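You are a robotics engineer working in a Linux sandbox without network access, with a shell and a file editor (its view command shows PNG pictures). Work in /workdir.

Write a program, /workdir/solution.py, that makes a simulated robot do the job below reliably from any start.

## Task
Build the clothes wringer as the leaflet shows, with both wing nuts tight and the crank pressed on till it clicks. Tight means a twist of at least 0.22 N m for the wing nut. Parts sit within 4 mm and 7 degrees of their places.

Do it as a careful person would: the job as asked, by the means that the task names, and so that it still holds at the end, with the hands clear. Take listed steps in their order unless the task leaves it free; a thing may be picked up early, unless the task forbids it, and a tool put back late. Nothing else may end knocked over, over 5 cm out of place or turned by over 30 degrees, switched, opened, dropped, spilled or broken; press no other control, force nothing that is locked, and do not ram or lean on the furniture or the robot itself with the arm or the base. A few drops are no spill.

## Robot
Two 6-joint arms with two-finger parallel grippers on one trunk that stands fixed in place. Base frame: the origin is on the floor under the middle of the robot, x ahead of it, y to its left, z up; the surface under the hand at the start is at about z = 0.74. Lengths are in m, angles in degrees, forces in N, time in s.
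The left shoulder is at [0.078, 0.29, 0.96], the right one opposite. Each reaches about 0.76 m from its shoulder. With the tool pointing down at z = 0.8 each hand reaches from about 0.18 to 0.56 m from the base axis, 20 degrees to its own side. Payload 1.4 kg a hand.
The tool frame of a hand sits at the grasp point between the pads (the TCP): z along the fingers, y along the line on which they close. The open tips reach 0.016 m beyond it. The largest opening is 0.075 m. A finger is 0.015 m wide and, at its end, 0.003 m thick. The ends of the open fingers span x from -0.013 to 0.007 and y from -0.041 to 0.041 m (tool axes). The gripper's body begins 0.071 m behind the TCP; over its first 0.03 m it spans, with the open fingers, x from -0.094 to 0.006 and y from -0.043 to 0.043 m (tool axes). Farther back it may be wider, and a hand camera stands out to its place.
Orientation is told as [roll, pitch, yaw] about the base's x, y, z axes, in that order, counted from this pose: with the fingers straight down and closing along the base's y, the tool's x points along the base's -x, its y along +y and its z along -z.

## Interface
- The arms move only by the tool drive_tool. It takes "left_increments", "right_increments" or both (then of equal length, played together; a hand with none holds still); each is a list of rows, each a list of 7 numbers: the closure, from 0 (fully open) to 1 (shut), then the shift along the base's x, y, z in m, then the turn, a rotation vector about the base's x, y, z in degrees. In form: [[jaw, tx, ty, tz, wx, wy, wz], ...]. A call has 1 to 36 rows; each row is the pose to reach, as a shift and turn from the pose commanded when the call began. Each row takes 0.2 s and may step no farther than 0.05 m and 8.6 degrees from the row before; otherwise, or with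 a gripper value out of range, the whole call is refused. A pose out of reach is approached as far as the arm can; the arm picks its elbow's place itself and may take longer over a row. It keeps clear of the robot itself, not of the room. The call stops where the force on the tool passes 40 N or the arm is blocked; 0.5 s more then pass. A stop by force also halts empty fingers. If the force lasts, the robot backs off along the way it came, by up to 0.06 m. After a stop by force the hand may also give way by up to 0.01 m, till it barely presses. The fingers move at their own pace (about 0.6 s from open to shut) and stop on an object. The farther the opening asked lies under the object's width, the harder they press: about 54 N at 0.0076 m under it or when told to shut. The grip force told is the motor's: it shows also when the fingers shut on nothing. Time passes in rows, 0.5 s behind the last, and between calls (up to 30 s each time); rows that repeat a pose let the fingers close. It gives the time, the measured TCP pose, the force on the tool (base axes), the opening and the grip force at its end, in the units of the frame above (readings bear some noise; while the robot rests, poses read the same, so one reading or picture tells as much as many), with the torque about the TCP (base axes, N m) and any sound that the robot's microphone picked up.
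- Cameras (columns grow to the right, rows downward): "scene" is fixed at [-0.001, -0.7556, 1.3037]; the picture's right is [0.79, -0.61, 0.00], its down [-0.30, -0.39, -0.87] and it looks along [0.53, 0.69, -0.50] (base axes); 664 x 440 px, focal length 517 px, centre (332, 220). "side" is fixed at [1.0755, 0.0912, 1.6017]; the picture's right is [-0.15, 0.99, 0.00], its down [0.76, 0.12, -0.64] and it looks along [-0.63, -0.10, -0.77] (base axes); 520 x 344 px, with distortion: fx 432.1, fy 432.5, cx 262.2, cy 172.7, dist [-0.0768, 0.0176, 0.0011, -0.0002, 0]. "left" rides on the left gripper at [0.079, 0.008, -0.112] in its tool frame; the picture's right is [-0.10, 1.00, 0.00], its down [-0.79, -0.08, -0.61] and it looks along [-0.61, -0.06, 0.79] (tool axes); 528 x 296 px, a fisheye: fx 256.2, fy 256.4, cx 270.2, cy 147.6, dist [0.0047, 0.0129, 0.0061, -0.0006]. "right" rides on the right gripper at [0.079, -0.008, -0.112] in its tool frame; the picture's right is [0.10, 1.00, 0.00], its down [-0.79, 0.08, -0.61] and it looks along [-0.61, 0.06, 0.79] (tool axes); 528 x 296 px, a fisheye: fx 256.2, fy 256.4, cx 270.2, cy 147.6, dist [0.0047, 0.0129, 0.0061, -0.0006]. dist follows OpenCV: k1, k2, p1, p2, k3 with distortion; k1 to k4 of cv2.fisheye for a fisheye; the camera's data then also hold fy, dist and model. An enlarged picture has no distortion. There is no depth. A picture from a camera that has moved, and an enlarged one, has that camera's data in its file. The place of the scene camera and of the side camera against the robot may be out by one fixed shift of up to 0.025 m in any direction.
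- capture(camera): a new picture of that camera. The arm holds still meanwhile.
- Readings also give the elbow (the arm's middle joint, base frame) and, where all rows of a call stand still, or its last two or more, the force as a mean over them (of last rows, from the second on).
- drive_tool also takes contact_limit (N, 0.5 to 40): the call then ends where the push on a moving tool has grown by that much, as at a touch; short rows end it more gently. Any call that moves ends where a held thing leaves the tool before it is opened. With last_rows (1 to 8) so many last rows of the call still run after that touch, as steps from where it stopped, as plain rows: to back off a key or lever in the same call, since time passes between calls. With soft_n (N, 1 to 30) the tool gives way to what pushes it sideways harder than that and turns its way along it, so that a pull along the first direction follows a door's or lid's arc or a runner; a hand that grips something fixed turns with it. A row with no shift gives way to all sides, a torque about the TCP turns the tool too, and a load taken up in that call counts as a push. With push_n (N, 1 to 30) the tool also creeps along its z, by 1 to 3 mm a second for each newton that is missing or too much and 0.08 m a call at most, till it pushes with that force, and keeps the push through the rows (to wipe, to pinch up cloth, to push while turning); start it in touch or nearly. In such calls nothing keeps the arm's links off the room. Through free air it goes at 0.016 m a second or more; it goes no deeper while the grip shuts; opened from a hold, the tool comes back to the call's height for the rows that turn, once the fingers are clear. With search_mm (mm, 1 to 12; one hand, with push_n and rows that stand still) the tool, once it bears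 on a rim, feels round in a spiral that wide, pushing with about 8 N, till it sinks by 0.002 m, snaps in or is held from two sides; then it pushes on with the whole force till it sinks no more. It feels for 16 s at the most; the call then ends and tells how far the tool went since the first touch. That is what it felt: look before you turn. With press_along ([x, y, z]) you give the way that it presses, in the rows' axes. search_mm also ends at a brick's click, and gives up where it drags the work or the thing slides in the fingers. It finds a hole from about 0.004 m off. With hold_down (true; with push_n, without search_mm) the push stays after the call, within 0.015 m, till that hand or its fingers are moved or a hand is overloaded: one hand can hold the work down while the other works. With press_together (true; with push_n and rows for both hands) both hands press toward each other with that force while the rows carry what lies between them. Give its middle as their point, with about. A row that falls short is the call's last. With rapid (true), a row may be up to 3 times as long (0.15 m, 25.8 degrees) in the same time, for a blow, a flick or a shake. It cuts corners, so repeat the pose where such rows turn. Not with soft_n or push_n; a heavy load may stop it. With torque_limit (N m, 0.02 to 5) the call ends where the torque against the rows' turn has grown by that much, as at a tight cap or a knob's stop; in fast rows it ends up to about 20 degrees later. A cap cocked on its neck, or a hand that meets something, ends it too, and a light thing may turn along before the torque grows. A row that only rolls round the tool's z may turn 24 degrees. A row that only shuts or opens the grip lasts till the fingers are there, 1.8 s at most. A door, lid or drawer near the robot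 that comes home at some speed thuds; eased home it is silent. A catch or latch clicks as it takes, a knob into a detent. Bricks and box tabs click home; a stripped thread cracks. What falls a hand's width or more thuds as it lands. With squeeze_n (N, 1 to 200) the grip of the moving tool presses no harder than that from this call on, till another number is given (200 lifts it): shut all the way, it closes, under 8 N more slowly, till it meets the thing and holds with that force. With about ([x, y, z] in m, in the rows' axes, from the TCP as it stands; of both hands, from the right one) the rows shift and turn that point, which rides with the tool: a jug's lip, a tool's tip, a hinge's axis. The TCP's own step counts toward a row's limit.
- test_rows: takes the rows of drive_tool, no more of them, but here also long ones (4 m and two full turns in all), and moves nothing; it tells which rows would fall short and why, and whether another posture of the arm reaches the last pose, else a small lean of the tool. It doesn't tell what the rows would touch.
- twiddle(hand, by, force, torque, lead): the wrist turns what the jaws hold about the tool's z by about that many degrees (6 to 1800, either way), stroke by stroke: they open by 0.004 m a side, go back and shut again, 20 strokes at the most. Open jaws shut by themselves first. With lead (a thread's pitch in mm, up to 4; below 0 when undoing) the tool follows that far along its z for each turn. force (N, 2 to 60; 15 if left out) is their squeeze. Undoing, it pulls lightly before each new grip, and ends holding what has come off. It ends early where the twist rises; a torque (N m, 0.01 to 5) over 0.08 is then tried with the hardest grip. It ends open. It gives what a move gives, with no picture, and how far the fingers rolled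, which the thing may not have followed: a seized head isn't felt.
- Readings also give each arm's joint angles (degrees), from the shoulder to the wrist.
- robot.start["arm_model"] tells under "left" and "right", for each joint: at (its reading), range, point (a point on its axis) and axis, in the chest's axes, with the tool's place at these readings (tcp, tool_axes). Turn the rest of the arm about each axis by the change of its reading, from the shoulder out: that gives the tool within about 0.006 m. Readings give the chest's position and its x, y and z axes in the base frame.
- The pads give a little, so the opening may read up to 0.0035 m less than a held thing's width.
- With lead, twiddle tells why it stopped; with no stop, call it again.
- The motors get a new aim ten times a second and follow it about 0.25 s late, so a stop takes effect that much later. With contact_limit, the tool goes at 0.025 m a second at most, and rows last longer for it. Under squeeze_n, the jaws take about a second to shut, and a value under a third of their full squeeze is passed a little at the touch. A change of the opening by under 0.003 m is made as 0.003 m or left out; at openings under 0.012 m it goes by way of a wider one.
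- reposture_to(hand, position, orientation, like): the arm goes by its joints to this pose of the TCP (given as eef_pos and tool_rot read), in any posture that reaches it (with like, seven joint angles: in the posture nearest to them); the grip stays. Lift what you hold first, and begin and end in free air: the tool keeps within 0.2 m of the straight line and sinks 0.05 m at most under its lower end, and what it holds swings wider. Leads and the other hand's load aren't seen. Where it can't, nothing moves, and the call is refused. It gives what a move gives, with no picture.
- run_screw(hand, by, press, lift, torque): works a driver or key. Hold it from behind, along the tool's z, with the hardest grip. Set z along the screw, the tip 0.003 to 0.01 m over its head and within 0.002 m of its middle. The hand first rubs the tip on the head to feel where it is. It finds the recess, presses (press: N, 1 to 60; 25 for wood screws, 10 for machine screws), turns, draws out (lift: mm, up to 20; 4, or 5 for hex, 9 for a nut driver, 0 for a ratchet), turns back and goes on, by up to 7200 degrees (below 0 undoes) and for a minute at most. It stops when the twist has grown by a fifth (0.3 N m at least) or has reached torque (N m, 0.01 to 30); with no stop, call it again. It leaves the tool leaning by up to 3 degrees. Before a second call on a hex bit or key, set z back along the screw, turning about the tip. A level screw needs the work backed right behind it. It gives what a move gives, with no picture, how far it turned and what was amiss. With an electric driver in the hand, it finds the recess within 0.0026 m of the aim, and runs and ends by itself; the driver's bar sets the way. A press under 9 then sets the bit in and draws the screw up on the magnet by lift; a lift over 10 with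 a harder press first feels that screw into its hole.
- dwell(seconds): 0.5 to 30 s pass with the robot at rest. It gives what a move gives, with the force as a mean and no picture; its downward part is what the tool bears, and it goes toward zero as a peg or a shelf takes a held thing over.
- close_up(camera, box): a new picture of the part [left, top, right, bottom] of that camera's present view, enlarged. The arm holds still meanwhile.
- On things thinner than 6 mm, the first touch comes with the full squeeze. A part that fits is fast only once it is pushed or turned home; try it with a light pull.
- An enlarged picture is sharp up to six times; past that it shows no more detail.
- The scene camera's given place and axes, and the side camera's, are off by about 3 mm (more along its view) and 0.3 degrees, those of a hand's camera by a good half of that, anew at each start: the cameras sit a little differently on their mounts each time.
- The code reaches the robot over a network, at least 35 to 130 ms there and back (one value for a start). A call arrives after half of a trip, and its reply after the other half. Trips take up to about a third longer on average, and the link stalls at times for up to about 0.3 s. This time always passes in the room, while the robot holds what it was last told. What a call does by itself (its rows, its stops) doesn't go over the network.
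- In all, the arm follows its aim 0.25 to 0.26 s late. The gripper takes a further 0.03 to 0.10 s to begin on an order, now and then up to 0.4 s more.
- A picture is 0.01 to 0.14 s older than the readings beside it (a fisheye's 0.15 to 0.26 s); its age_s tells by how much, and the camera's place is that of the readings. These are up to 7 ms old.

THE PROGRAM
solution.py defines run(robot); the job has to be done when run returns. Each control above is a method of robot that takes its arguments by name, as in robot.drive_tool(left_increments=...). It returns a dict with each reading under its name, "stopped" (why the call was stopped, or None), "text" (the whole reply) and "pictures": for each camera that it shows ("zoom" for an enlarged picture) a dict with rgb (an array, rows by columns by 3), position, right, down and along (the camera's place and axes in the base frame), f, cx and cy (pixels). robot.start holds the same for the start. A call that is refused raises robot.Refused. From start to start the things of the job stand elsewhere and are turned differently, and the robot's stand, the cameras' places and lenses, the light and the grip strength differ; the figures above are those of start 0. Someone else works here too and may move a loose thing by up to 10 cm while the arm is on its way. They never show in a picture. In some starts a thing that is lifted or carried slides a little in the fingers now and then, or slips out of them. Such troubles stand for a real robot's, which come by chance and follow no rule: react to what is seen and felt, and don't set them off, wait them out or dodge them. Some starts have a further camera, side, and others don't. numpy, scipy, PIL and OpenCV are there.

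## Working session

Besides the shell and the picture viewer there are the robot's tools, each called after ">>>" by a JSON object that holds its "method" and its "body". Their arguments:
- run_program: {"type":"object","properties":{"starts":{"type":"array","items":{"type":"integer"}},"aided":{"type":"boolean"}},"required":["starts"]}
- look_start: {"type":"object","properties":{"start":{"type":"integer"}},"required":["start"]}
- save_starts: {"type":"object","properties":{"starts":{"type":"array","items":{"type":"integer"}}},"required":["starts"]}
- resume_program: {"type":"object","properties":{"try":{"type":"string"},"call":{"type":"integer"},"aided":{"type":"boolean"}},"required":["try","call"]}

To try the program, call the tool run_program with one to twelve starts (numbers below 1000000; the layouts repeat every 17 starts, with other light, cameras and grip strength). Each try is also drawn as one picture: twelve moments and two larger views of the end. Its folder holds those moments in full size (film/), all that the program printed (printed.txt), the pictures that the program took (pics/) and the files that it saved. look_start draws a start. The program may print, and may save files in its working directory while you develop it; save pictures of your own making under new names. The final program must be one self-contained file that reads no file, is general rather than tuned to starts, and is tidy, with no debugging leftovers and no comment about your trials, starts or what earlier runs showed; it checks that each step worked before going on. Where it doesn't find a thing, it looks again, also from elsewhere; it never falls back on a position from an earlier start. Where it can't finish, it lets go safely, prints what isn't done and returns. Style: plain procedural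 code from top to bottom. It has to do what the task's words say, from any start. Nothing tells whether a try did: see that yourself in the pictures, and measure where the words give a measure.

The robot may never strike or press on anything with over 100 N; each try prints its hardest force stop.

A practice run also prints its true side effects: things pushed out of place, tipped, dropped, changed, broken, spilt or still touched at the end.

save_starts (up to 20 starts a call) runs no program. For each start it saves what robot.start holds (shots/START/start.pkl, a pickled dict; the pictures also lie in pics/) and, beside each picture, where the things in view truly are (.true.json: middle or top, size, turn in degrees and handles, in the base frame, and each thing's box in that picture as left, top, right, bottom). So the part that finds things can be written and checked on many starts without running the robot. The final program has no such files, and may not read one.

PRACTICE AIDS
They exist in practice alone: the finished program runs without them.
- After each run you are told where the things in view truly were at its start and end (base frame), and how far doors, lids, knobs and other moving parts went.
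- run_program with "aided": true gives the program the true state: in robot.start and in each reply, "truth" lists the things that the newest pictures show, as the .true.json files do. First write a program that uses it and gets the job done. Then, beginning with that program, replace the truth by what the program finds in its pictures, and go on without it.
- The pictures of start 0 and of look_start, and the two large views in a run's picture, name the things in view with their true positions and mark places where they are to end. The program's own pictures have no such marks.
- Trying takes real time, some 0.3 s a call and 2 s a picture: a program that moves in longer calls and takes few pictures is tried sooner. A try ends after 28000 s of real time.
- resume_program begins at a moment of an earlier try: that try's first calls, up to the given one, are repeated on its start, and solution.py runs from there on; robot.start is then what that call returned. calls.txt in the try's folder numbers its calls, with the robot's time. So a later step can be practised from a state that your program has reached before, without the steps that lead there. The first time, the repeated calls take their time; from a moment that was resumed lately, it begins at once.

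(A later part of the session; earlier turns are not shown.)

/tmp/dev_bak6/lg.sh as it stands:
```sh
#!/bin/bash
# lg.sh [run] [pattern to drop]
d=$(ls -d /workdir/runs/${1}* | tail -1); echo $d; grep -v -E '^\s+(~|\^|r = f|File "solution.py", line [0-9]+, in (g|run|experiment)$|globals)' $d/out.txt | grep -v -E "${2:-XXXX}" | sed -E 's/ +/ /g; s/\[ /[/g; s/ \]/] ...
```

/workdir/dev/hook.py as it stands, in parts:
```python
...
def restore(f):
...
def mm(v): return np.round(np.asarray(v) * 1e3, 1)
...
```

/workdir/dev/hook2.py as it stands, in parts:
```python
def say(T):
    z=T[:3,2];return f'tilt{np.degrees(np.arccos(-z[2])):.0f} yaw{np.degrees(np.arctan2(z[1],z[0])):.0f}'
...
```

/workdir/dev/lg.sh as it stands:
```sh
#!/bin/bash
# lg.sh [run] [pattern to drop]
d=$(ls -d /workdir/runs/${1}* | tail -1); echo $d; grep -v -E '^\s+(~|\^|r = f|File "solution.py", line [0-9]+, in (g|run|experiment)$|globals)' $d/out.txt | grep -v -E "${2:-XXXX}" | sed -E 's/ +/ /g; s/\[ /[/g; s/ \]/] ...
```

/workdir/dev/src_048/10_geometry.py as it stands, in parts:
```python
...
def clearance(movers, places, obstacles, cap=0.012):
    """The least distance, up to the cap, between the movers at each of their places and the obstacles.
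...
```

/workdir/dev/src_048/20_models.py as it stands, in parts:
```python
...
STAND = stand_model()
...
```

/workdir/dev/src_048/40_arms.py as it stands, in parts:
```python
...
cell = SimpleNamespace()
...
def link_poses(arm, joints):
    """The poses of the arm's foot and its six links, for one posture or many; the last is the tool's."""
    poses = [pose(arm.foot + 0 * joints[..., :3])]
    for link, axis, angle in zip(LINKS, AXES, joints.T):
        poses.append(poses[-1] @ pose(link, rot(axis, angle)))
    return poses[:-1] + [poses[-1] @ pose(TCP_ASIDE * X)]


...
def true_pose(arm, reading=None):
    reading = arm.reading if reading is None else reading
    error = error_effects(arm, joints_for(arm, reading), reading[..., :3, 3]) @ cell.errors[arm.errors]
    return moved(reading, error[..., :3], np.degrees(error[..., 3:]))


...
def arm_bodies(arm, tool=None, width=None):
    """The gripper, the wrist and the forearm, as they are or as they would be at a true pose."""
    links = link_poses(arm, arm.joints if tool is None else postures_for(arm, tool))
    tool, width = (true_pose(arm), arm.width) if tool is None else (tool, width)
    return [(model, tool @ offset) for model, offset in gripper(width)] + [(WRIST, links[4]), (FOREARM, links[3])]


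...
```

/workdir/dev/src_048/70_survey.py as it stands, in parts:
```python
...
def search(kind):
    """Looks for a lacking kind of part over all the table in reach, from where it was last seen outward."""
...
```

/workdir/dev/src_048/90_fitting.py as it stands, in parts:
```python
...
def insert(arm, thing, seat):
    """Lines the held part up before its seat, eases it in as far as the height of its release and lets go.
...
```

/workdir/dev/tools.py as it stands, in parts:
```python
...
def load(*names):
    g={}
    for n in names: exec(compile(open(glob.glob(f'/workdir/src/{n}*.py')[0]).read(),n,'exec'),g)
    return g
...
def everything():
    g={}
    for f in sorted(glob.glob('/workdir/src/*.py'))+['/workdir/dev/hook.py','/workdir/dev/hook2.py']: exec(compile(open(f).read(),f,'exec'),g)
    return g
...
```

```bash
cd /workdir && cat src/75_grips.py
```

```text
# ---------------------------------------------------------------- choosing grips
# A grip is the tool's pose in the part's frame. Grips and the postures that they ask for are given
# costs, which grow as reach, room or hold get scarce and are infinite where these are lacking.

PAD_SPOT, TIP_SPOT = np.array([(-1, 0, 7), (1.5, 0, 11.5)]) * MM
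PAD = np.array([(x, 0, z) for z in np.arange(15, -10, -2) for x in np.arange(5.5, 0.9 * (z - 16), -2)]) * MM
SLACK = 3 * MM
STROKE = 80
NUT_TILTS = [shifted(turn(X, tilt), 5.4 * MM * Z) for tilt in (30, -30)]


def pinches(kind):
    """The ways to pinch a part, in mm: the closing axis, the width, the points between the pads and a cost."""
    spokes = [rot(Y, angle) @ X for angle in range(0, 180, 15)]
    if 'bearing' in kind:
        height = {'bottom bearing': 20, 'tall bearing': 45, 'pinned bearing': 18}[kind]
        levels = [level for level in (3, 8, 14, 22, 31, 37, 42) if level <= height] + [height - 2] * (height < 25)
        return [(Y, 27, block((-11, -4, 4, 11), (0,), levels), 0), (X, 37.8, block((0,), (-11.6, 11.6), levels[::2]), 2)]
    if 'roller' in kind:
        return [(spoke, 44, block((0,), (-20, 0, 20), (0,)) + out * np.cross(spoke, Y), 0) for spoke in spokes for out in (-4, 4)]
    if kind == 'spring':
        return [(rot(X, 90) @ spoke, 16.6, block((0,), (0,), (4, 10, 20.6, 26.6)), 0) for spoke in spokes]
    if kind in PLANKS:
        width, thickness = (56, 12) if kind == 'bridge' else (46, 10)
        inward, middle = width / 2 - 13, (thickness / 2,)
        return [(X, width, block((0,), (-132, -120, -90, -60, -30, 0, 30, 60, 90, 120, 132), (thickness - 3,)), 0),
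                (Z, thickness, block((-inward, inward), (-80, -40, 0, 40, 80), middle), 0),
                (Z, thickness, block((-17, -13, 13, 17), (-131, -125, 125, 131), middle), 0)]
    if kind == 'wing nut':
        return [(X, 35.5, block((0,), (0,), (10.5, 13, 16)), 1.5), (Y, 4, block((-13.5, 13.5), (0,), (15, 18)), 0),
                (Y, 15.6, block((0,), (0,), (6, 9)), 0.5), (Z, 11, block((-1, 1), (-5.5, 5.5), (5.5,)), 0)]
    if kind == 'crank':
        return ([(spoke, 21.2, block((0,), (-28, -40), (-54.5,)), spoke[0] ** 2) for spoke in spokes]
                + [(spoke, 21.4, block((0,), (4, 9), (0,)), 0) for spoke in spokes[::2]]
                + [(Y, 5.7, block((0,), (-2.8,), (-22, -30)), 0), (X, 21, block((0,), (-2.8,), (-18, -30)), 0)])
    return [(X, 0.8, block((-49.6, 49.6), (-60, -40, -20, 0, 20, 40, 60), (13, 16)), 0)]


@cache
def grips_of(kind):
    """All grips on a kind of part, with their widths and costs."""
    model = MODELS[kind]
    solid = make_model([corners / MM for corners in model.pieces], 1.2 if kind == 'wing nut' else 9)
    rows = []
    for axis, width, points, cost in pinches(kind):
        first = unit(np.cross(axis, Y if abs(axis[1]) < 0.5 and kind != 'spring' else Z))
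        rotations = [rot(axis, angle) @ np.column_stack([np.cross(side * axis, first), side * axis, first])
                     for side in (1, -1) for angle in range(0, 360, 10)]
        spots = [PAD_SPOT] + (kind in ('wing nut', 'spring')) * [TIP_SPOT]
        poses = np.array([pose(point * MM - rotation @ spot, rotation) for spot in spots for point in points for rotation in rotations])
        touch = np.minimum(*(distances(solid, apply(poses, PAD + side * (width / 2 - 0.4) * MM * Y), MM) < 0.3 * MM
                             for side in (1, -1)))
        area = 4 * touch.sum(1) + 1e-9
        middle = apply(inverse(poses), model.centre[None])[:, 0] - 4 * touch @ PAD / area[:, None]
        costs = cost + 50 / area + (np.linalg.norm(middle, axis=1) / (0.02 if 'roller' in kind else 0.08)) ** 2
        free = clearance(gripper(width * MM + 2 * SLACK), poses, [(solid, np.eye(4))], SLACK) > SLACK - MM
        free &= clearance(gripper(width * MM + 3 * MM)[:2], poses, [(solid, np.eye(4))], SLACK) > 1.3 * MM
        rows += [(place, width * MM, cost) for place, cost, good in zip(poses, costs, free & (area > 25)) if good]
    return SimpleNamespace(**dict(zip(('poses', 'widths', 'costs'), map(np.array, zip(*rows)))))


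def some_of(grips, index):
    return SimpleNamespace(poses=grips.poses[index], widths=grips.widths[index], costs=grips.costs[index])


def grip_on(thing):
    """The present grip on a held part, as a set of one."""
    return SimpleNamespace(poses=inverse(thing.pose)[None], widths=np.array([thing.width]), costs=np.zeros(1))


def symmetries(kind):
    """The motions that leave a part the same as far as its use goes."""
    if kind in ('crank', 'grey roller'):
        ends = [np.eye(4)]
    else:
        ends = [np.eye(4), turn(X if kind == 'spring' else Z, 180)]
    if 'roller' in kind or kind == 'spring':
        spins = [turn(Z if kind == 'spring' else Y, angle) for angle in range(0, 360, 15)]
    elif kind == 'wing nut':
        spins = [turn(Z, angle) for angle in range(0, 180, 10)]
    else:
        spins = [np.eye(4), turn(X, 180)] if kind == 'tall bearing' else [np.eye(4)]
    middle = pose(MODELS[kind].centre * Z * (kind != 'crank'))
    return np.array([middle @ end @ spin @ inverse(middle) for end in ends for spin in spins])


def reach_costs(arm, tools, motions=()):
    """What it costs the arm to reach the tool poses, and these after each of the motions."""
    room = np.min([leeway(postures_for(arm, motion @ tools)) for motion in [np.eye(4), *motions]], axis=0)
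    return np.where(room > 2, 8 / (room.clip(2) + 1), np.inf)


def room_costs(tools, widths, obstacles, floor):
    """What the gripper's nearness to the obstacles and the floor costs, with its jaws a little wider than the widths."""
    _, some, back = np.unique(np.column_stack([np.round(tools.reshape(-1, 16), 4) + 0.0, widths]), axis=0,
                              return_index=True, return_inverse=True)
    tools, widths, room = tools[some], widths[some], np.zeros(len(some))
    for width in np.unique(widths):
        index = np.flatnonzero(widths == width)
        parts = gripper(width + 2 * SLACK)
        room[index] = np.minimum(2 * (height_of(parts[:2], tools[index]) - floor) + MM,
                                 (height_of(parts[2:], tools[index]) - cell.table - BOARD) / 2)
        for movers, share, least in ((parts[:2], 1, 0), (parts[2:], 0.5, 4 * MM), (gripper(width)[:2], 1, 0)):
            index = index[room[index] > 0]
            room[index] = np.minimum(room[index], share * (clearance(movers, tools[index], obstacles, 8 * MM / share + least) - least))
    return np.where(room > 0, 6 * MM / (room.clip(0) + MM), np.inf)[back.ravel()]


def costs_at(arm, grips, places, obstacles, floor, motions=(), extra=0.0):
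    """The costs of the grips (rows) on a part at each of the places (columns).

    Without motions to make there, the hand comes along its own axis and leaves upward. Poses that were tried in vain cost more.
    """
    tools = (places[None] @ grips.poses[:, None]).reshape(-1, 4, 4)
    costs = reach_costs(arm, tools, motions or (pose(-0.045 * tools[:, :3, 2]), pose(0.04 * Z)))
    costs += (extra + np.zeros((len(grips.poses), len(places)))).ravel()
    index = np.flatnonzero(costs < np.inf)
    costs[index] += room_costs(tools[index], np.repeat(grips.widths, len(places))[index], obstacles, floor)
    index = np.flatnonzero(costs < costs.min(initial=np.inf) + 12)
    wrists = link_poses(arm, postures_for(arm, tools[index]))[4]
    costs[index] += np.interp(clearance([(WRIST, np.eye(4))], wrists, obstacles), (0, 2 * MM, 0.012), (1e6, 3, 0))
    costs[costs > 1e3] = np.inf
    for tried in arm.tried:
        costs[index] += 2 * (np.linalg.norm((tools[index] - tried)[:, :3] * (1, 1, 1, 15), axis=(1, 2)) < 0.6)
    return costs.reshape(len(grips.poses), len(places))


def obstacles_for(thing):
    return bodies_of(other for other in cell.things if other is not thing and other.holder not in cell.arms) + cell.fixtures


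def floor_under(model, place):
    return np.clip(apply(place, model.corners)[:, 2].min(), cell.table, cell.table + BOARD)


def pick_costs(arm, thing, grips):
    """The robot's platform shouldn't hide the part from the hand's camera.

    A nut that rests on one wing would flip over if it were squeezed by its wings' ends.
    """
    place = place_of(thing)
    flips = (thing.kind == 'wing nut' and abs(place[2, 0]) > 0.18) & (grips.widths > 0.03)
    eyes = apply(place @ grips.poses, [arm.mount[:3, 3] - 0.03 * Z])[:, 0]
    costs = np.where(flips, np.inf, grips.costs) + 5 * hidden(STAND, apply(place, thing.model.centre) - 0.015 * X, eyes)
    return costs + costs_at(arm, grips, place[None], obstacles_for(thing), floor_under(thing.model, place))[:, 0]


def seat_costs(arm, thing, grips, seat):
    """For each grip, the least cost of bringing the part to its seat, its pose there and the height at which to let go.

    A nut's cost is the highest along its first stroke.
    """
    options = [(seat.place @ lean @ symmetry, cost, height) for lean, cost, height in seat.releases for symmetry in symmetries(thing.kind)]
    goals, extras, heights = map(np.array, zip(*options))
    costs = np.full((len(grips.poses), len(options)), np.inf)
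    way = cell.frame.pose[:3, :3] @ seat.way
    for height in np.unique(heights):
        columns = np.flatnonzero(heights == height)
        rows = np.flatnonzero(costs.min(1) > extras[columns].min() + 2)
        costs[np.ix_(rows, columns)] = costs_at(
            arm, some_of(grips, rows), shifted(cell.frame.pose @ goals[columns], -height * way), obstacles_for(thing),
            cell.table, [pose(-way * (seat.mouth + 0.015 - height))], extras[columns])
    if thing.kind == 'wing nut':
        costs = np.max([np.roll(costs, angle // 10, axis=1) for angle in range(0, STROKE + 1, 10)], axis=0)
    return costs.min(1), goals[costs.argmin(1)], heights[costs.argmin(1)]


def likely(costs, count):
    """The indices of up to so many of the cheaper entries, varied but with the very cheapest."""
    order = np.argsort(costs)
    order = order[costs[order] < min(costs.min() + 3, 1e3)]
    return order[np.unique((np.linspace(0, 1, count) ** 1.5 * (len(order) - 1)).astype(int))] if len(order) else order


def stages(thing):
    """The poses in which a small part can be set down with most room: on the parts board, a nut also where large parts lay."""
    grid = block((-33, -15, 5, 30), range(-135, 140, 15), (0,)) * MM
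    spots = [apply(other.home, y * Y) for other in held_by(cell.frame) for y in (-0.06, 0.06)
             if thing.kind == 'wing nut' and other.kind in ('drip pan', 'cream roller')]
    count = 4 + len(spots)
    spots += [spot for other in cell.things if other.kind == 'parts board' for spot in apply(other.pose, grid)]
    if thing.kind not in SMALL_PARTS or not spots:
        return np.zeros((0, 4, 4))
    spots, places = np.array(spots) * (1, 1, 0) + (cell.table + 0.018) * Z, []
    room = np.min([distances(model, apply(inverse(place), spots), 0.05) for model, place in parts_known(but=thing)], axis=0)
    for _ in range(count):
        spot = spots[room.argmax()]
        places += [resting(thing.kind, rest, spot, cell.table + BOARD) for rest in turned([UPRIGHT], 0, 360, 30) if room.max() > 0.028]
        room[np.linalg.norm(spots - spot, axis=1) < 0.08] = 0
    return np.array(places).reshape(-1, 4, 4)


def meeting_places(thing):
    """The poses in free air in which a part can go from one hand to the other."""
    rolls = range(0, 360, 45) if thing.kind == 'crank' or thing.kind in SMALL_PARTS else (0, 45, -45)
    places = np.array([pose(point, rotation) @ pose(-thing.model.centre)
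                       for point in block((0.3, 0.38), (-0.1, 0, 0.1), (cell.table + 0.15, cell.table + 0.27))
                       for rotation in turned([rot(Y, roll) for roll in rolls], 0, 360, 30)])
    return places[clearance([(thing.model, np.eye(4))], places, obstacles_for(thing), 0.04) > 0.035]


def onward_costs(thing, seat):
    """For each arm, what each grip on the part costs from when it is taken until the part is in its seat.

    An arm that can't reach the seat of a large part may still hold the part while the other takes a better grip.
    """
    grips = grips_of(thing.kind)
    onward = {arm.name: grips.costs + seat_costs(arm, thing, grips, seat)[0] for arm in cell.arms}
    for arm in cell.arms:
        if thing.kind in LARGE_PARTS and onward[arm.name].min() == np.inf:
            index = likely(grips.costs, 40)
            onward[arm.name][index] = grips.costs[index] + ways_by_hand(arm, thing, some_of(grips, index), onward)[0]
    return onward


def ways_by_stage(arm, thing, grips, onward):
    """For each grip, the least cost of setting the part down and taking it anew, and where to do so.

    A nut may be let go tilted, for it falls onto its foot.
    """
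    places, obstacles, floor = stages(thing), obstacles_for(thing), cell.table + BOARD
    after = np.full(len(places), np.inf)
    for taker in cell.arms if len(places) else ():
        index = likely(onward[taker.name], 150)
        costs = costs_at(taker, some_of(grips_of(thing.kind), index), places, obstacles, floor)
        after = np.vstack([after, costs + onward[taker.name][index, None]]).min(0)
    if not (after < np.inf).any():
        return np.full(len(grips.poses), np.inf), None
    if thing.kind == 'wing nut':
        places = np.vstack([places] + [places @ tilt for tilt in NUT_TILTS])
        after = np.r_[after, after + 1, after + 1]
    costs = costs_at(arm, grips, places, obstacles, floor, extra=after + 2.5)
    return costs.min(1), places[costs.argmin(1)]


def ways_by_hand(arm, thing, grips, onward):
    """For each grip, the least cost of passing the part to the other hand, where to do so and that hand's grip."""
    taker, places, obstacles = other_arm(arm), meeting_places(thing), obstacles_for(thing)
    index = likely(onward[taker.name], 60)
    if not len(index):
        return np.full(len(grips.poses), np.inf), None, None
    takes = some_of(grips_of(thing.kind), index)
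    given = costs_at(arm, grips, places, obstacles, cell.table + 0.02, extra=5 * (places[:, 2, 3] - cell.table))
    taken = costs_at(taker, takes, places, obstacles, cell.table + 0.02) + onward[taker.name][index, None]
    costs, choices = [], []
    for grip, width, give in zip(grips.poses, grips.widths, given):
        giver = [(model, grip @ pose(-back * Z) @ offset) for model, offset in gripper(width + 0.012) for back in (0, 0.035)]
        room = np.min([clearance(gripper(takes.widths.max() + 0.016), takes.poses @ pose(-back * Z), giver, 0.03)
                       for back in (0, 0.025, 0.05)], axis=0)
        total = give + taken + np.where(room > 5 * MM, 0.03 / room.clip(MM), np.inf)[:, None]
        for _ in range(8):
            j, k = np.unravel_index(total.argmin(), total.shape)
            if total[j, k] == np.inf or arms_pass(arm, places[k] @ grip, places[k] @ takes.poses[j]):
                break
            total[np.linalg.norm(takes.poses[:, :3, :3] - takes.poses[j, :3, :3], axis=(1, 2)) < 0.5, k] = np.inf
        else:
            total[j, k] = np.inf
        costs.append(total[j, k] + (1 if thing.kind in LARGE_PARTS else 5))
        choices.append((j, k))
    return np.array(costs), places[[k for _, k in choices]], [some_of(takes, [j]) for j, _ in choices]


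def arms_pass(arm, tool, other_tool):
    """Whether the wrists and forearms stay clear while the other hand comes along its axis to its pose."""
    ours = arm_bodies(arm, tool, 0.03)
    for back in (0, 0.05):
        theirs = arm_bodies(other_arm(arm), other_tool @ pose(-back * Z), 0.03)
        if min(clearance(a[4:], np.eye(4)[None], b, 0.02)[0] for a, b in ((ours, theirs), (theirs, ours))) < 0.015:
            return False
    return True


def choose_pick(things, seat):
    """The arm, the part and the grip with which the seat is filled at the least cost."""
    options = []
    for thing in things:
        grips, onward = grips_of(thing.kind), onward_costs(thing, seat)
        for arm in cell.arms:
            picks = pick_costs(arm, thing, grips)
            total = picks + onward[arm.name] - grips.costs
            index = likely(picks, 150)
            if len(index) and total.min() > picks.min() + 6:
                total[index] = np.minimum(total[index], picks[index] + ways_by_stage(arm, thing, some_of(grips, index), onward)[0])
            index = likely(picks, 30)
            if len(index) and total.min() > picks.min() + (5 if thing.kind in LARGE_PARTS else 14):
                total[index] = np.minimum(total[index], picks[index] + ways_by_hand(arm, thing, some_of(grips, index), onward)[0])
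            total = np.minimum(total, picks + 100)
            options.append((total.min(), thing, arm, total.argmin()))
    cost, thing, arm, index = min(options, key=lambda option: option[0])
    if cost == np.inf:
        raise RuntimeError(f'no grip on the {seat.kind} is in reach')
    return arm, thing, some_of(grips, [index])
```

```bash
cd /workdir && ls runs/040_start2 runs/048_start64/st | tail -22 | tr '\n' ' '; sed -n '/def stand_model/,/^$/p;/def hand_model/,/^$/p;/def camera_model/,/^$/p' src/20_models.py; cat > /tmp/a.py <<'E'
import sys;sys.path.insert(0,'/workdir/dev')
from tools import *
g=everything();globals().update(g)
import glob,pickle
for f in sorted(glob.glob('/workdir/runs/048_start64/st/*097[0-9].pkl'))[-2:]+glob.glob('/workdir/runs/048_start64/st/ck*.pkl')[:0]:
    d=restore(f);a=cell.arms[1]
    print(f,a.joints,mm(true_pose(a)[:3,3]),say(true_pose(a)),true_pose(a)[:3,:3].round(2).tolist())
    print([mm(clearance([b],np.eye(4)[None],[(STAND,np.eye(4))],0.1))[0] for b in arm_bodies(a)])
    print([mm(l[:3,3]).tolist() for l in link_poses(a,a.joints)])
D=pickle.load(open('/workdir/runs/040_start2/data.pkl','rb'))
print(type(D),len(D))
seen=set()
for e in D:
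    t=e[-1]; k=t[:60].translate({ord(c):None for c in '0123456789'})
    if k not in seen: seen.add(k);print(repr(t[:400]))
E
python3 /tmp/a.py
```

```text
0971.pkl 0972.pkl 0974.pkl 0975.pkl 0976.pkl ck0035.pkl ck0064.pkl ck0100.pkl ck0135.pkl ck0174.pkl ck0214.pkl ck0252.pkl ck0287.pkl ck0319.pkl ck0358.pkl ck0386.pkl ck0422.pkl ck0463.pkl ck0655.pkl ck0856.pkl ck0924.pkl noway1011.pkl def hand_model():
    """The gripper behind its fingers, in tool axes."""
    return make_model([block((-92, 7), (-44, 44), (-88, -65)), lathe([(-195, 30), (-88, 30)], (-44, 0), sides=10),
                       block((-100, -70), (-17, 17), (-122, -88))], 2.5)

def camera_model():
    """A hand's camera on its stalk, in tool axes."""
    return make_model([block((-16, 70), (-12, 12), (-126, -114)),
                       prism([(63, -121), (83, -105.5), (98, -125), (78, -140.5)], -21, 21, axis=1)], 2.5)

def stand_model():
    """The robot's platform, its mast and the feet of its arms in the base frame, with the berth that the arms give them."""
    feet = [lathe([(865, 62), (1030, 58)], (65, y), sides=8) for y in (300, -300)]
    return make_model([block((-100, 168), (-470, 470), (770, 865)), block((-100, 10), (-50, 50), (865, 1500)), *feet], 8)

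/workdir/runs/048_start64/st/0975.pkl [ 58.68  62.53  96.16 -68.7  -65.68 -90.9 ] [432.7   0.4 844.1] tilt90 yaw-8 [[-0.14, 0.01, 0.99], [-0.99, 0.0, -0.14], [-0.0, -1.0, 0.01]]
[np.float64(100.0), np.float64(100.0), np.float64(66.4), np.float64(100.0), np.float64(15.3), np.float64(8.7)]
[[60.0, -299.9, 960.1], [60.0, -299.9, 960.1], [70.4, -282.8, 960.1], [192.2, -82.7, 1081.9], [239.8, -4.4, 846.7], [278.2, 58.7, 846.7], [438.1, -5.3, 847.4]]
/workdir/runs/048_start64/st/0976.pkl [ 58.68  62.53  96.16 -68.7  -65.68 -90.9 ] [432.3   0.2 844. ] tilt90 yaw-8 [[-0.14, 0.01, 0.99], [-0.99, 0.0, -0.14], [-0.0, -1.0, 0.01]]
[np.float64(100.0), np.float64(100.0), np.float64(66.0), np.float64(100.0), np.float64(15.3), np.float64(8.7)]
[[60.0, -299.9, 960.1], [60.0, -299.9, 960.1], [70.4, -282.8, 960.1], [192.2, -82.7, 1081.9], [239.8, -4.4, 846.7], [278.2, 58.7, 846.7], [438.1, -5.3, 847.4]]Traceback (most recent call last):
  File "/tmp/a.py", line 10, in <module>
    D=pickle.load(open('/workdir/runs/040_start2/data.pkl','rb'))
                  ~~~~^^^^^^^^^^^^^^^^^^^^^^^^^^^^^^^^^^^^^^^^^^
FileNotFoundError: [Errno 2] No such file or directory: '/workdir/runs/040_start2/data.pkl'
```

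```bash
cd /workdir && cat > /tmp/a.py <<'E'
import sys;sys.path.insert(0,'/workdir/dev')
from tools import *
g=everything();globals().update(g)
import glob,pickle
for f in ['/workdir/runs/048_start64/st/noway1011.pkl']:
    d=restore(f);a=cell.arms[1]
    print(f,a.joints,mm(true_pose(a)[:3,3]),say(true_pose(a)))
    print([mm(clearance([b],np.eye(4)[None],[(STAND,np.eye(4))],0.1))[0] for b in arm_bodies(a)])
    print([mm(l[:3,3]).tolist() for l in link_poses(a,a.joints)])
E
python3 /tmp/a.py; grep -l test_rows dev/*.py runs/*/solution.py; dev/lg.sh 048_start65 " fit " | awk -F'[][ ]' '$2>=965 || $2==""' | cut -c1-170 | tail -75
```

```text
/workdir/runs/048_start64/st/noway1011.pkl [ 62.97  61.59  99.4  -69.8  -70.27 -90.58] [398.9   4.  841.5] tilt90 yaw-8
[np.float64(100.0), np.float64(100.0), np.float64(36.9), np.float64(77.7), np.float64(-7.5), np.float64(-5.7)]
[[60.0, -299.9, 960.1], [60.0, -299.9, 960.1], [69.1, -282.1, 960.1], [174.6, -75.3, 1085.7], [212.0, -2.0, 847.1], [245.5, 63.7, 845.6], [405.1, -1.1, 845.7]]
dev/e5.py
dev/x7.py
runs/016_start0/solution.py
runs/017_start0/solution.py
runs/039_start2/solution.py
runs/040_start2/solution.py
/workdir/runs/048_start65
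bridge: the right arm was stopped: stopped in row 6 (right hand): the held thing left the tool; the commanded pose is now the measured one
bridge: the bridge has slipped out of the fingers
[968 1919s] M rl L9 [53. 1.7 111.9] [0.5 -0.4 0.9] v [2.6 0.4] F [1. 1. 1.]
[968 1919s] RUB 3.5
[973 1933s] M rl L9 [53.7 -0.7 105.6] [0. -0.2 0.5] v [2.5 0.4] F [1. -0. -2.]
[977 1938s] M rl L0 [55.2 -2.1 96.9] [-0.1 0.4 -0.2] v [1.8 0.6] F 
[977 1938s] sits True [[-0.8, -2.1, -0.3], [-1.7, -2.1, -0.0]]
[977 1938s] ended at [55.2 -2.1 96.9] [-0.05 0.38 -0.22]
[977 1938s] == CK feed board wall 4420 cpu 590
[979 1948s] TAKE r feed board [-67.9 -434.8 22.3] w46 tilt20 yaw0 [0. -30. 7.]
[987 1962s] took 45.1 [0. -0.3 0.6] [0. 0. 0.]
[989 1964s] PASS [298.2 3.1 1007.7] [46.7 -26.96 112.74] tilt49 yaw93
[991 1970s] TAKE l feed board [-156.6 -115. 270.] w10 tilt46 yaw-45 [-10. 40. 5.]
[1001 1986s] took 9.5 [0. -0.1 0.] [0. 0. 0.1]
[1006 1994s] INSERT l feed board [-56.5 0. 97.] h9 tilt79 yaw12
[1009 2002s] M l NOFRAME L32 [-57.8 0.6 127.9] [0.3 12. 1.7] v [4.5 3.8] F [-1. 1. 1.]
[1011 2012s] post r True [-59.5 -202.1 377.]
[1012 2012s] M r NOFRAME L32 [-57.4 1.3 129.1] [0.4 12. 0.9] v [2.6 1.8] F [-2. 2. 1.]
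[1013 2012s] M r L32 [-58.6 -3.5 127.1] [0. 11.5 1.1] v [1.3 1.5] F [-2. 2. 1.]
[1014 2016s] settle l [0.5 0.8 -0.1] [-0.3 -0. -0.1]
[1016 2016s] M lr L19 [-56.1 0.8 115.2] [-0.2 11.9 -0.1] v [1.3 1.5] F [-1. 1. 0.]
[1019 2020s] M lr L9 [-55.4 -0.8 107.8] [-0.3 11.7 -0.] v [1.3 1.4] F [-2. 1. 2.]
[1019 2020s] RUB 2.0
[1024 2033s] M lr L9 [-56.6 -1.3 107.4] [-0.5 11.6 -0.] v [1.2 1.4] F [0. -1. 2.]
[1027 2039s] settle l [0.3 -0.1 -0.9] [-0.1 0.1 0.]
[1029 2039s] M lr L19 [-56.3 0. 114.5] [-0.2 11.9 -0.8] v [1.4 1.5] F [-0. 1. 0.]
[1030 2043s] settle l [-0.6 -0.6 0.1] [-0.3 0.1 0.]
[1032 2043s] M lr L19 [-57. 0.9 115.5] [-0.3 12.1 -0.] v [1.3 1.4] F [-3. 0. 0.]
[1035 2048s] M lr L9 [-56.1 0. 108.] [-0.2 12. -0.] v [1.3 1.4] F [-1. 1. 1.]
[1035 2048s] RUB 2.0
[1040 2061s] M lr L9 [-55.6 0. 108.2] [-0.2 11.4 -0.1] v [1.3 1.4] F [1. -1. -2.]
[1043 2067s] settle l [-0.6 0.5 1.1] [0.7 0.1 -0.2]
[1045 2067s] M lr L19 [-55.7 -0.3 117.1] [0.6 11.9 -1.] v [1.4 1.5] F [-1. 2. 0.]
[1046 2071s] settle l [0.5 -0.2 -0.4] [0.4 0.4 -0.2]
[1048 2071s] M lr L19 [-55.2 -0.8 115.4] [0.5 12.4 -0.1] v [1.4 1.4] F [-2. 0. 0.]
[1051 2075s] M lr L9 [-54.1 -2. 107.7] [-0.1 11.8 -0.1] v [1.4 1.4] F [-4. 1. 2.]
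[1056 2082s] M lr L0 [-44.5 8. 108.7] [-0.1 -0.3 -0.4] v [2.2 2.2] F 
[1056 2082s] sits False [[12.9, 8.0, 11.4], [11.0, 8.0, 12.0]]
[1060 2101s] post l True [-202.1 148.5 345.5]
[1063 2101s] M l L0 [-83.8 10.3 93.9] [4. -6.2 1.5] v [0.9 1.8] F 
[1063 2101s] sits False [[-31.0, 10.0, 5.6], [-23.6, 10.7, -11.8]]
[1065 2112s] post l True [-188.4 244.5 259.5]
[1068 2112s] M l L0 [-40.7 14.6 108.8] [0.9 -6.4 0.6] v [2.6 2.4] F 
[1068 2112s] sits False [[14.4, 14.6, 13.6], [17.1, 14.7, 10.0]]
[1071 2127s] post r True [-205.9 -140. 343.]
[1073 2127s] M r UNSEEN L0 [-56.5 0. 97.] [0. -0. 0.] v [3.6 3.6] F 
[1073 2127s] sits False [[0.0, 0.0, 0.0], [0.0, 0.0, 0.0]]
feed board: the feed board sits amiss
[1073 2127s] RECOVER
[1078 2144s] TAKE r feed board [-61.6 3.9 142.7] w10 tilt78 yaw22 [-10. -80. 5.]
feed board: the feed board is not where it was
[1087 2160s] RECOVER
[1091 2165s] SEARCH feed board
feed board: a feed board is missing
[1141 2296s] RECOVER
[1148 2316s] post l True [-175.7 34.8 393.7]
[1150 2316s] M l UNSEEN NOFRAME L0 [-56.5 0. 97.] [-0. 0. -0.] v [3.6 3.6] F 
[1150 2316s] sits False [[0.0, 0.0, 0.0], [0.0, 0.0, 0.0]]
[1151 2324s] post l True [-52.6 206.6 347.6]
[1153 2324s] M l NOFRAME L0 [-45.9 -0.2 111.7] [0.1 -0.2 -0.5] v [6.2 6.2] F 
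[1153 2324s] sits False [[11.7, -0.2, 14.9], [9.5, -0.2, 14.5]]
[1156 2339s] post r True [-198.1 -235.9 255.1]
[1159 2339s] M r L0 [-67.1 10.1 83.6] [1.3 -2.7 1.] v [3.2 1.2] F 
[1159 2339s] sits False [[-12.8, 10.0, -10.6], [-8.3, 10.1, -16.3]]
feed board: the feed board sits amiss
[1159 2339s] RECOVER
feed board: no grip on the feed board is in reach
Giving up: the feed board could not be fitted
Not done: feed board, crank
[1167 2362s] END wall 4984 cpu 726
```

```bash
cd /workdir && cat > dev/ins.py <<'E'
# ins.py KIND RUN : one line per insertion
import sys,glob,re
for f in sorted(glob.glob(f'/workdir/runs/{sys.argv[2]}*/out.txt')):
    cur=None;take=''
    for l in open(f):
        l=re.sub(r' +',' ',l).replace('[ ','[').replace(' ]',']')
        if 'TAKE' in l: take=l.split('] ',1)[1].split(' w')[1].strip()
        if 'INSERT' in l and sys.argv[1] in l: cur=dict(h=l.split('] ',1)[1].replace('INSERT ','').replace(sys.argv[1],'').strip(),s=0,r=0,M=[],p=[])
        elif cur:
            if ' settle' in l: cur['s']+=1
            if 'RUB' in l: cur['r']+=1
            if ' post ' in l: cur['p'].append(l.split('True')[-1].strip())
            if ' M ' in l and ' L0 ' not in l: cur['M'].append(l)
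            if 'sits' in l or re.match('[a-z]',l):
                m=re.search(r'L\d+ (\[.*?\]) (\[.*?\]) v (\[.*?\])',cur['M'][-1]) if cur['M'] else None
                print(f.split('/')[-2][9:],cur['h'],'| w'+re.sub(r'tilt.*?\[','[',take),f"s{cur['s']} r{cur['r']} p{len(cur['p'])}",*(m.groups() if m else ()),l.split('sits')[-1].strip()[:5]);cur=None
E
python3 dev/ins.py "feed board" 048
```

```text
54 l  [56.5 0. 97.] h9 tilt90 yaw-60 | w10 [13. -131. 5.] s3 r0 p1 [56.1 0.9 105.1] [-0.1 0.1 -0.1] [0.4 0.4] True 
54 r  [-56.5 0. 97.] h1 tilt93 yaw-12 | w10 [10. 40. 5.] s3 r2 p1 [-54.9 -2.1 101.6] [0.3 -0.2 -0.4] [0.9 0.8] False
55 l  [56.5 0. 97.] h9 tilt88 yaw-68 | w10 [17. -131. 5.] s2 r0 p1 [55.8 1. 106.3] [0.2 5.4 0.] [0.4 0.4] True 
55 r  [-56.5 0. 97.] h1 tilt89 yaw-19 | w10 [-10. 40. 5.] s2 r0 p1 [-56.3 0.3 100.8] [0.1 -0.1 0.] [0.5 0.5] True 
57 r  [56.5 0. 97.] h9 tilt92 yaw62 | w10 [-17. 131. 5.] s4 r1 p1 [57.5 1.1 105.5] [0.2 -5.8 0.1] [0.5 0.6] True 
57 r  [-56.5 0. 97.] h1 tilt89 yaw-19 | w10 [-10. 40. 5.] s5 r0 p1 [-56.2 -0. 100.6] [0. 0. -0.1] [0.5 0.5] True 
58 l  [56.5 0. 97.] h9 tilt90 yaw-60 | w10 [13. -131. 5.] s2 r0 p1 [56.6 0.2 106.5] [0.3 -0. 0.1] [0.4 0.4] True 
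58 r  [-56.5 0. 97.] h1 tilt89 yaw-11 | w10 [10. 40. 5.] s1 r1 p1 [-55.6 0.9 103.2] [0.5 -0.2 0.2] [0.6 0.6] True 
59 r  [56.5 0. 97.] h9 tilt90 yaw70 | w10 [-17. -131. 5.] s6 r1 p1 [57.3 0.2 104.7] [-0.3 0.5 -0.] [1.2 0.8] True 
59 l  [-56.5 0. 97.] h1 tilt91 yaw20 | w10 [10. 40. 5.] s1 r1 p1 [-56. -1.1 101.3] [0. 0. 0.] [0.5 0.5] True 
62 l  [56.5 0. 97.] h9 tilt90 yaw-66 | w10 [-13. -131. 5.] s2 r0 p1 [56.7 0.1 105.2] [-0.2 -0. -0.2] [0.6 1.4] True 
62 r  [-56.5 0. 97.] h1 tilt89 yaw-9 | w10 [10. 40. 5.] s3 r0 p1 [-56.1 0.9 102.4] [0.1 -0.2 0.] [0.6 0.5] True 
64 l  [56.5 0. 97.] h9 tilt87 yaw-59 | w10 [13. -131. 5.] s3 r1 p1 [55.3 0.2 106.7] [-0.2 5.9 0.1] [0.4 0.4] True 
64 r  [-56.5 0. 97.] h1 tilt90 yaw-9 | w10 [-10. 40. 5.] s3 r0 p1 [-56.7 -0.2 101.1] [0.1 0.2 0.2] [0.5 0.5] feed 
65 r  [56.5 0. 97.] h9 tilt90 yaw78 | w10 [13. -131. 5.] s6 r2 p2 [53.7 -0.7 105.6] [0. -0.2 0.5] [2.5 0.4] True 
65 l  [-56.5 0. 97.] h9 tilt79 yaw12 | w10 [-10. 40. 5.] s5 r2 p1 [-54.1 -2. 107.7] [-0.1 11.8 -0.1] [1.4 1.4] False
67 r  [56.5 0. 97.] h9 tilt90 yaw61 | w10 [-13. -131. 5.] s5 r1 p1 [56.2 0.7 107.2] [0.1 -0.2 0.5] [0.5 0.5] True 
67 l  [-56.5 0. 97.] h1 tilt91 yaw20 | w10 [10. 40. 5.] s1 r0 p1 [-54.8 -0.1 101.1] [-0.7 -0.2 -0.] [0.8 1.1] True 
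68 r  [56.5 0. 97.] h9 tilt90 yaw60 | w10 [-13. -131. 5.] s2 r1 p1 [55. 0.2 102.7] [-0.3 -0.1 0.1] [0.5 0.5] True 
68 l  [-56.5 0. 97.] h1 tilt92 yaw11 | w10 [10. 40. 5.] s2 r0 p1 [-55.9 -0.2 102.] [-0.2 -0. 0.] [0.8 1.2] True 
73 r  [56.5 0. 97.] h9 tilt90 yaw73 | w10 [-17. -131. 5.] s3 r0 p1 [56.4 0.4 106.] [-0.1 -0.2 0.] [0.5 0.4] True 
73 l  [-56.5 0. 97.] h9 tilt81 yaw13 | w10 [-10. 40. 5.] s2 r0 p1 [-56.1 0.9 105.1] [-0.1 11.6 0.1] [1. 1.] True 
77 r  [56.5 0. 97.] h9 tilt86 yaw60 | w10 [-13. -131. 5.] s2 r0 p1 [56.5 0.3 105.8] [-0. 5.4 0.] [0.4 0.4] True 
77 l  [-56.5 0. 97.] h9 tilt80 yaw12 | w10 [-10. 0. 5.] s3 r0 p1 [-56.4 0.2 106.7] [0.1 11.8 0.1] [0.5 0.5] True 
```

```bash
cd /workdir && cat src/65_search.py
```

```text
# ---------------------------------------------------------------- finding things on the table

UPRIGHT = np.eye(3)
NUT_ON_ITS_SIDE = [rot(X, 90) @ rot(Z, roll) for roll in (19, -19)]
BOARD = 8 * MM
PLANKS = ('bridge', 'feed board')
LARGE_PARTS = ('drip pan', 'grey roller', 'cream roller', 'crank', *PLANKS)
SMALL_PARTS = ('bottom bearing', 'tall bearing', 'pinned bearing', 'spring', 'wing nut')
WHITE = np.log(255 + 25)
TINTS = {'drip pan': (0.55, 0, 0.02), 'grey roller': (0.25, -0.035, 0), 'cream roller': (0.53, 0.02, 0.045),
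         'crank': (-0.18, 0.58, 0.11), 'bridge': (0.03, 0.45, 0.09), 'feed board': (0.28, 0.18, 0.31)}


def turned(rotations, first, last, step):
    return [rot(Z, yaw) @ rotation for rotation in rotations for yaw in np.arange(first, last, step)]


def ways_to_lie(kind, toppled=False):
    """The rotations in which a kind of part may be found."""
    if kind == 'spring':
        return turned([UPRIGHT], 0, 360, 90) + turned([rot(X, lean) @ rot(Z, spin) for lean in (90, 58) for spin in (0, 120, 240)], 0, 360, 15)
    if kind == 'wing nut':
        return turned([UPRIGHT] + toppled * [rot(X, 180)], 0, 180, 12) + turned(NUT_ON_ITS_SIDE + toppled * [rot(X, 120)], 0, 360, 12)
    if kind == 'crank':
        return turned([rot(Y, -90)] + toppled * [rot(Y, 90)], 0, 360, 10)
    if 'bearing' in kind:
        standing = turned([UPRIGHT], 0, 180, 12)
        leaning = [rot(Y, lean) @ rotation for lean in (20, -20) for rotation in standing]
        return standing + leaning + toppled * turned([rot(X, 180), rot(X, 90), rot(Y, 90)], 0, 360, 12)
    if kind == 'parts board':
        return turned([UPRIGHT], -3 - 9 * toppled, 4 + 9 * toppled, 3)
    return turned([UPRIGHT], 0, 360, 4) if toppled else turned([UPRIGHT, rot(Z, 180)][:1 + (kind == 'grey roller')], 82, 99, 4)


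def resting(kind, rotation, point, level):
    """The pose of a part that is turned so and rests at that level, its middle over the point."""
    model = FRAME if kind == 'frame' else MODELS[kind]
    middle = rotation @ model.centre
    return pose((point[0] - middle[0], point[1] - middle[1], level - (model.corners @ rotation[2]).min()), rotation)


def masked_responses(view, shrink, known):
    """The edge maps of the view, blank at known bodies; of large ones, on which parts may lie, only at their edges."""
    maps = responses(view, shrink).copy()
    mask = np.zeros(maps.shape[1:], np.uint8)
    for model, place in list(known) + view.screens:
        if model.size > 0.1:
            pixels = project(view, apply(place, model.points[visible_edges(view, model, place, most=3000)]))
            mask[tuple((pixels[:, ::-1] / shrink).astype(int).T)] = 1
        for corners in model.pieces if model.size <= 0.1 else ():
            points = apply(place, corners)
            if apply(inverse(view.pose), points)[:, 2].min() > 0.02:
                cv2.fillConvexPoly(mask, cv2.convexHull(((project(view, points) + 0.5) / shrink).astype(np.int32)), 1)
    mask = cv2.dilate(mask, np.ones((2 * round(4 / shrink) + 1,) * 2))
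    mask[[0, -1]] = mask[:, [0, -1]] = 1
    maps[:, mask > 0] = 0.1
    return maps


def scan(view, maps, shrink, model, place, offsets):
    """The best of the offsets from a pose for the model's edges, as (score, pose)."""
    index = visible_edges(view, model, place, most=120, anywhere=True)
    index = index[np.searchsorted(np.cumsum(model.lengths[index]), np.linspace(0.005, 0.995, 90) * model.lengths[index].sum())]
    points = apply(place, model.points[index])
    normals = edge_pixels(view, points, model.tangents[index] @ place[:3, :3].T)[1]
    ways = np.round(np.arctan2(normals[:, 1], normals[:, 0]) * 8 / np.pi).astype(int) % 8
    points = apply(inverse(view.pose), points).astype(np.float32)
    for some, kept in ((slice(2, None, 5), len(offsets) // 12 + 1), (slice(None), 1)):
        x, y, z = points[some].T[:, None] + (offsets @ view.pose[:3, :3]).astype(np.float32).T[:, :, None]
        scale = np.float32(view.f / shrink) / np.maximum(z, 0.02)
        rows = (y * scale + (view.cy / shrink + 0.5)).astype(np.int32).clip(0, maps.shape[1] - 1)
        columns = (x * scale + (view.cx / shrink + 0.5)).astype(np.int32).clip(0, maps.shape[2] - 1)
        scores = maps[ways[some], rows, columns].mean(1)
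        offsets, best = offsets[np.argsort(-scores)[:kept]], scores.max()
    return best, shifted(place, offsets[0])


def candidates(view, kind, rotations, level, low, high, known=(), count=6):
    """The likeliest poses of a kind of thing whose middle lies between two corners of the table's plane."""
    model = FRAME if kind == 'frame' else MODELS[kind]
    step, tile = (4 * MM, 0.12) if model.size > 0.1 else (1.6 * MM, 0.05)
    depth = np.linalg.norm(np.r_[(np.array(low) + high) / 2, level] - view.pose[:3, 3])
    shrink = int(np.clip(round(0.7 * step * view.f / depth), 1, 6))
    maps = masked_responses(view, shrink, known)
    steps = np.arange(-tile / 2, tile / 2, step)
    offsets = block(steps, steps, (0,))
    found = []
    for centre in block(*(np.arange(a + tile / 2, b + tile / 2, tile) for a, b in zip(low, high)), (level,)):
        if in_picture(view, project(view, centre), -0.4 * tile * view.f / depth):
            found += [scan(view, maps, shrink, model, resting(kind, rotation, centre, level), offsets) for rotation in rotations]
    chosen = []
    for score, place in sorted(found, key=lambda entry: -entry[0]):
        alike = sum(np.linalg.norm(apply(place, model.centre) - apply(other, model.centre)) < 0.012 for other in chosen)
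        if alike < 2 and len(chosen) < count:
            chosen.append(place)
    return chosen


def on_level(view, pixel, level):
    """The point at that height which a pixel shows."""
    ray = view.pose[:3, :3] @ ((pixel[0] - view.cx) / view.f, (pixel[1] - view.cy) / view.f, 1)
    return view.pose[:3, 3] + ray * (level - view.pose[2, 3]) / min(ray[2], -0.05)


def busy_spots(view, known, level):
    """The points at a level around which edges gather that no known body explains, the busiest first."""
    scale = view.f / np.linalg.norm(on_level(view, np.array(view.rgb.shape[1::-1]) / 2, level) - view.pose[:3, 3]) / 2
    maps = np.array([cv2.GaussianBlur(layer, (0, 0), 7 * MM * scale) for layer in masked_responses(view, 2, known)])
    busy = np.sort(maps, axis=0)[2:6].mean(0)
    rows, columns = np.nonzero((busy > 0.125) & (busy >= cv2.dilate(busy, np.ones((int(0.02 * scale) | 1,) * 2))))
    return [on_level(view, (2 * columns[k], 2 * rows[k]), level) for k in np.argsort(-busy[rows, columns])[:12]]


def holes_seen(view, model, place):
    """Evidence from whether a plank's holes look dark; its straight edges alone could be those of any board."""
    evidence = 0.0
    for hole in model.holes:
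        points = apply(place, np.vstack([hole, hole + block((-5, 5), (-5, 5), (0,)) * MM]))
        pixels = project(view, points)
        if in_picture(view, pixels).all() and not screened(view.screens, view.pose[:3, 3], points).any():
            inside, *around = (view.tones[round(row), round(column)].mean() for column, row in pixels)
            evidence += 100 * (np.clip(min(around) - inside, 0, 0.5) - 0.25)
    return evidence


def tones_of(view, kind, place, known):
    """A large part's red, green and blue tones in the view, or None if they don't show."""
    line = block((0,), (-25, -35, -45), (-54.5,)) if kind == 'crank' else block((0,), range(-80, 81, 20), (5,))
    points = apply(place, line * MM)
    pixels = project(view, points)
    pixels = pixels[in_picture(view, pixels) & ~screened(known + view.screens, view.pose[:3, 3], points)]
    if kind not in TINTS or not len(pixels):
        return None
    return np.median([view.tones[round(row), round(column)] for column, row in pixels], axis=0)


def tint_seen(view, kind, tones):
    """Evidence from a large part's colour: how much lighter than the picture it is, and how much redder and yellower than grey."""
    lighter, redder, yellower = TINTS[kind]
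    expected = np.median(view.tones[::8, ::8, 1]) + lighter + np.array([redder, 0, -yellower])
    red, green, blue = tones - expected.clip(None, WHITE)
    weights = (50, 90, 150) if kind in ('crank', 'bridge') else (160 if 'roller' in kind else 100, 250, 250)
    return max(30 - np.linalg.norm(np.array([green, red - green, green - blue]) * weights), -60)


def weigh(views, kind, place, known, in_line=True):
    """Fits a supposed part to the views, one after the other, and sums up the evidence for it.

    In line means that the pose already matches the first view.
    """
    model = MODELS[kind]
    spread = spread_of(5 * MM, (6, 6, 8)) if model.size < 0.1 else spread_of((8 * MM, 8 * MM, 2 * MM), (0.5, 0.5, 2))
    find = SimpleNamespace(kind=kind, evidence=0.0, score=0.0, sightings=0, reds=[])
    for view in views:
        slack, pivot = spread + spread_of(1.5 * MM, 0.5), apply(place, model.centre)
        if in_line and view is views[0]:
            fit = refine([view], [(model, place)], pivot, slack, (8, 6, 4, 3), known)
        else:
            fit = register(view, (model, place), pivot, slack + spread_of(model.size / 60, 0), known, tries=2)
        if fit.count > 12:
            find.evidence += fit.count * (fit.score - 0.4) + holes_seen(view, model, fit.motion @ place)
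            tones = tones_of(view, kind, fit.motion @ place, known)
            if tones is not None:
                find.evidence += tint_seen(view, kind, tones)
                find.reds.append(tones[0])
            if fit.score > GOOD_FIT:
                place, spread = fit.motion @ place, inverse(inverse(slack) + fit.information)
                find.score, find.sightings = max(find.score, fit.score), find.sightings + 1
        if not find.sightings:
            break
    find.place, find.middle = place, apply(place, model.centre)
    return find


def lacking(kind):
    return 1 + (kind in SMALL_PARTS or kind == 'feed board') - sum(thing.kind == kind for thing in cell.things)


def overlap(first, second):
    """Whether one of two bodies has matter deep within the other's bounds."""
    for (model, place), (other, other_place) in ((first, second), (second, first)):
        cores = apply(inverse(other_place) @ place, 0.7 * model.outline + 0.3 * model.centre)
        if (distances(other, cores, 0.0) < -1.5 * MM).mean() > 0.02 or np.linalg.norm(cores.mean(0) - other.centre) < 0.012:
            return True
    return False


def accept(finds):
    """Takes the best find at each place for true, as far as such parts are lacking."""
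    taken = parts_known() + cell.fixtures
    for find in sorted(finds, key=lambda find: -find.evidence):
        body = MODELS[find.kind], find.place
        evidence, score = (12, 0.52) if find.kind in SMALL_PARTS else (50, 0.58 if 'roller' in find.kind else 0.62)
        if find.evidence > evidence and find.score > score and not any(overlap(body, other) for other in taken):
            taken.append(body)
            if lacking(find.kind):
                cell.things.append(make_thing(find.kind, find.place))


def with_rollers_paired(finds):
    """The rollers differ in little but their lightness, so of the finds of both only the best pair is kept."""
    greys, creams = ([find for find in finds if find.kind == kind and find.score > 0.58 and find.reds]
                     for kind in ('grey roller', 'cream roller'))
    pairs = [[grey, cream] for grey in greys for cream in creams
             if np.linalg.norm(grey.middle - cream.middle) > 0.04 and np.mean(cream.reds) > np.mean(grey.reds) - 0.02]
    best = max(pairs, key=lambda pair: sum(max(find.evidence, 0) for find in pair), default=greys + creams)
    return best + [find for find in finds if 'roller' not in find.kind]


def parts_known(but=None):
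    return bodies_of(thing for thing in cell.things if thing.kind != 'parts board' and thing is not but)


def find_large_parts(areas, kinds, reach, toppled=False):
    """Looks within reach of the middles of some areas, a list of (middle, views).

    The planks come last: when other parts are known, their straight edges mislead less.
    """
    for some in ([kind for kind in kinds if kind not in PLANKS], [kind for kind in kinds if kind in PLANKS]):
        known, finds = parts_known(), []
        for kind in filter(lacking, some):
            level = cell.table + BOARD * (0 if kind == 'parts board' else 1 + (kind in PLANKS))
            for middle, views in areas:
                finds += [weigh([view] + [other for other in views if other is not view], kind, place, known)
                          for view in views for place in candidates(view, kind, ways_to_lie(kind, toppled), level,
                                                                    middle[:2] - reach, middle[:2] + reach, known)]
        accept(with_rollers_paired(finds))


def find_small_parts(views, kinds, toppled=False):
    known, finds = parts_known(), []
    steps = np.arange(-15, 16, 1.5) * MM
    for view in views:
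        maps = masked_responses(view, 3, known)
        for spot in busy_spots(view, known, cell.table + 0.02) if any(map(lacking, kinds)) else ():
            if any(find.score > 0.62 and find.sightings > 1 and np.linalg.norm(find.middle - spot) < 0.02 for find in finds):
                continue
            for kind in filter(lacking, kinds):
                scans = [scan(view, maps, 3, MODELS[kind], resting(kind, rotation, spot, cell.table + 0.006), block(steps, steps, (0,)))
                         for rotation in ways_to_lie(kind, toppled)]
                finds += [weigh([view] + [other for other in views if other is not view], kind, place, known)
                          for score, place in sorted(scans, key=lambda entry: -entry[0])[:3] if score > (0.24 if kind == 'spring' else 0.3)]
    accept(finds)
```

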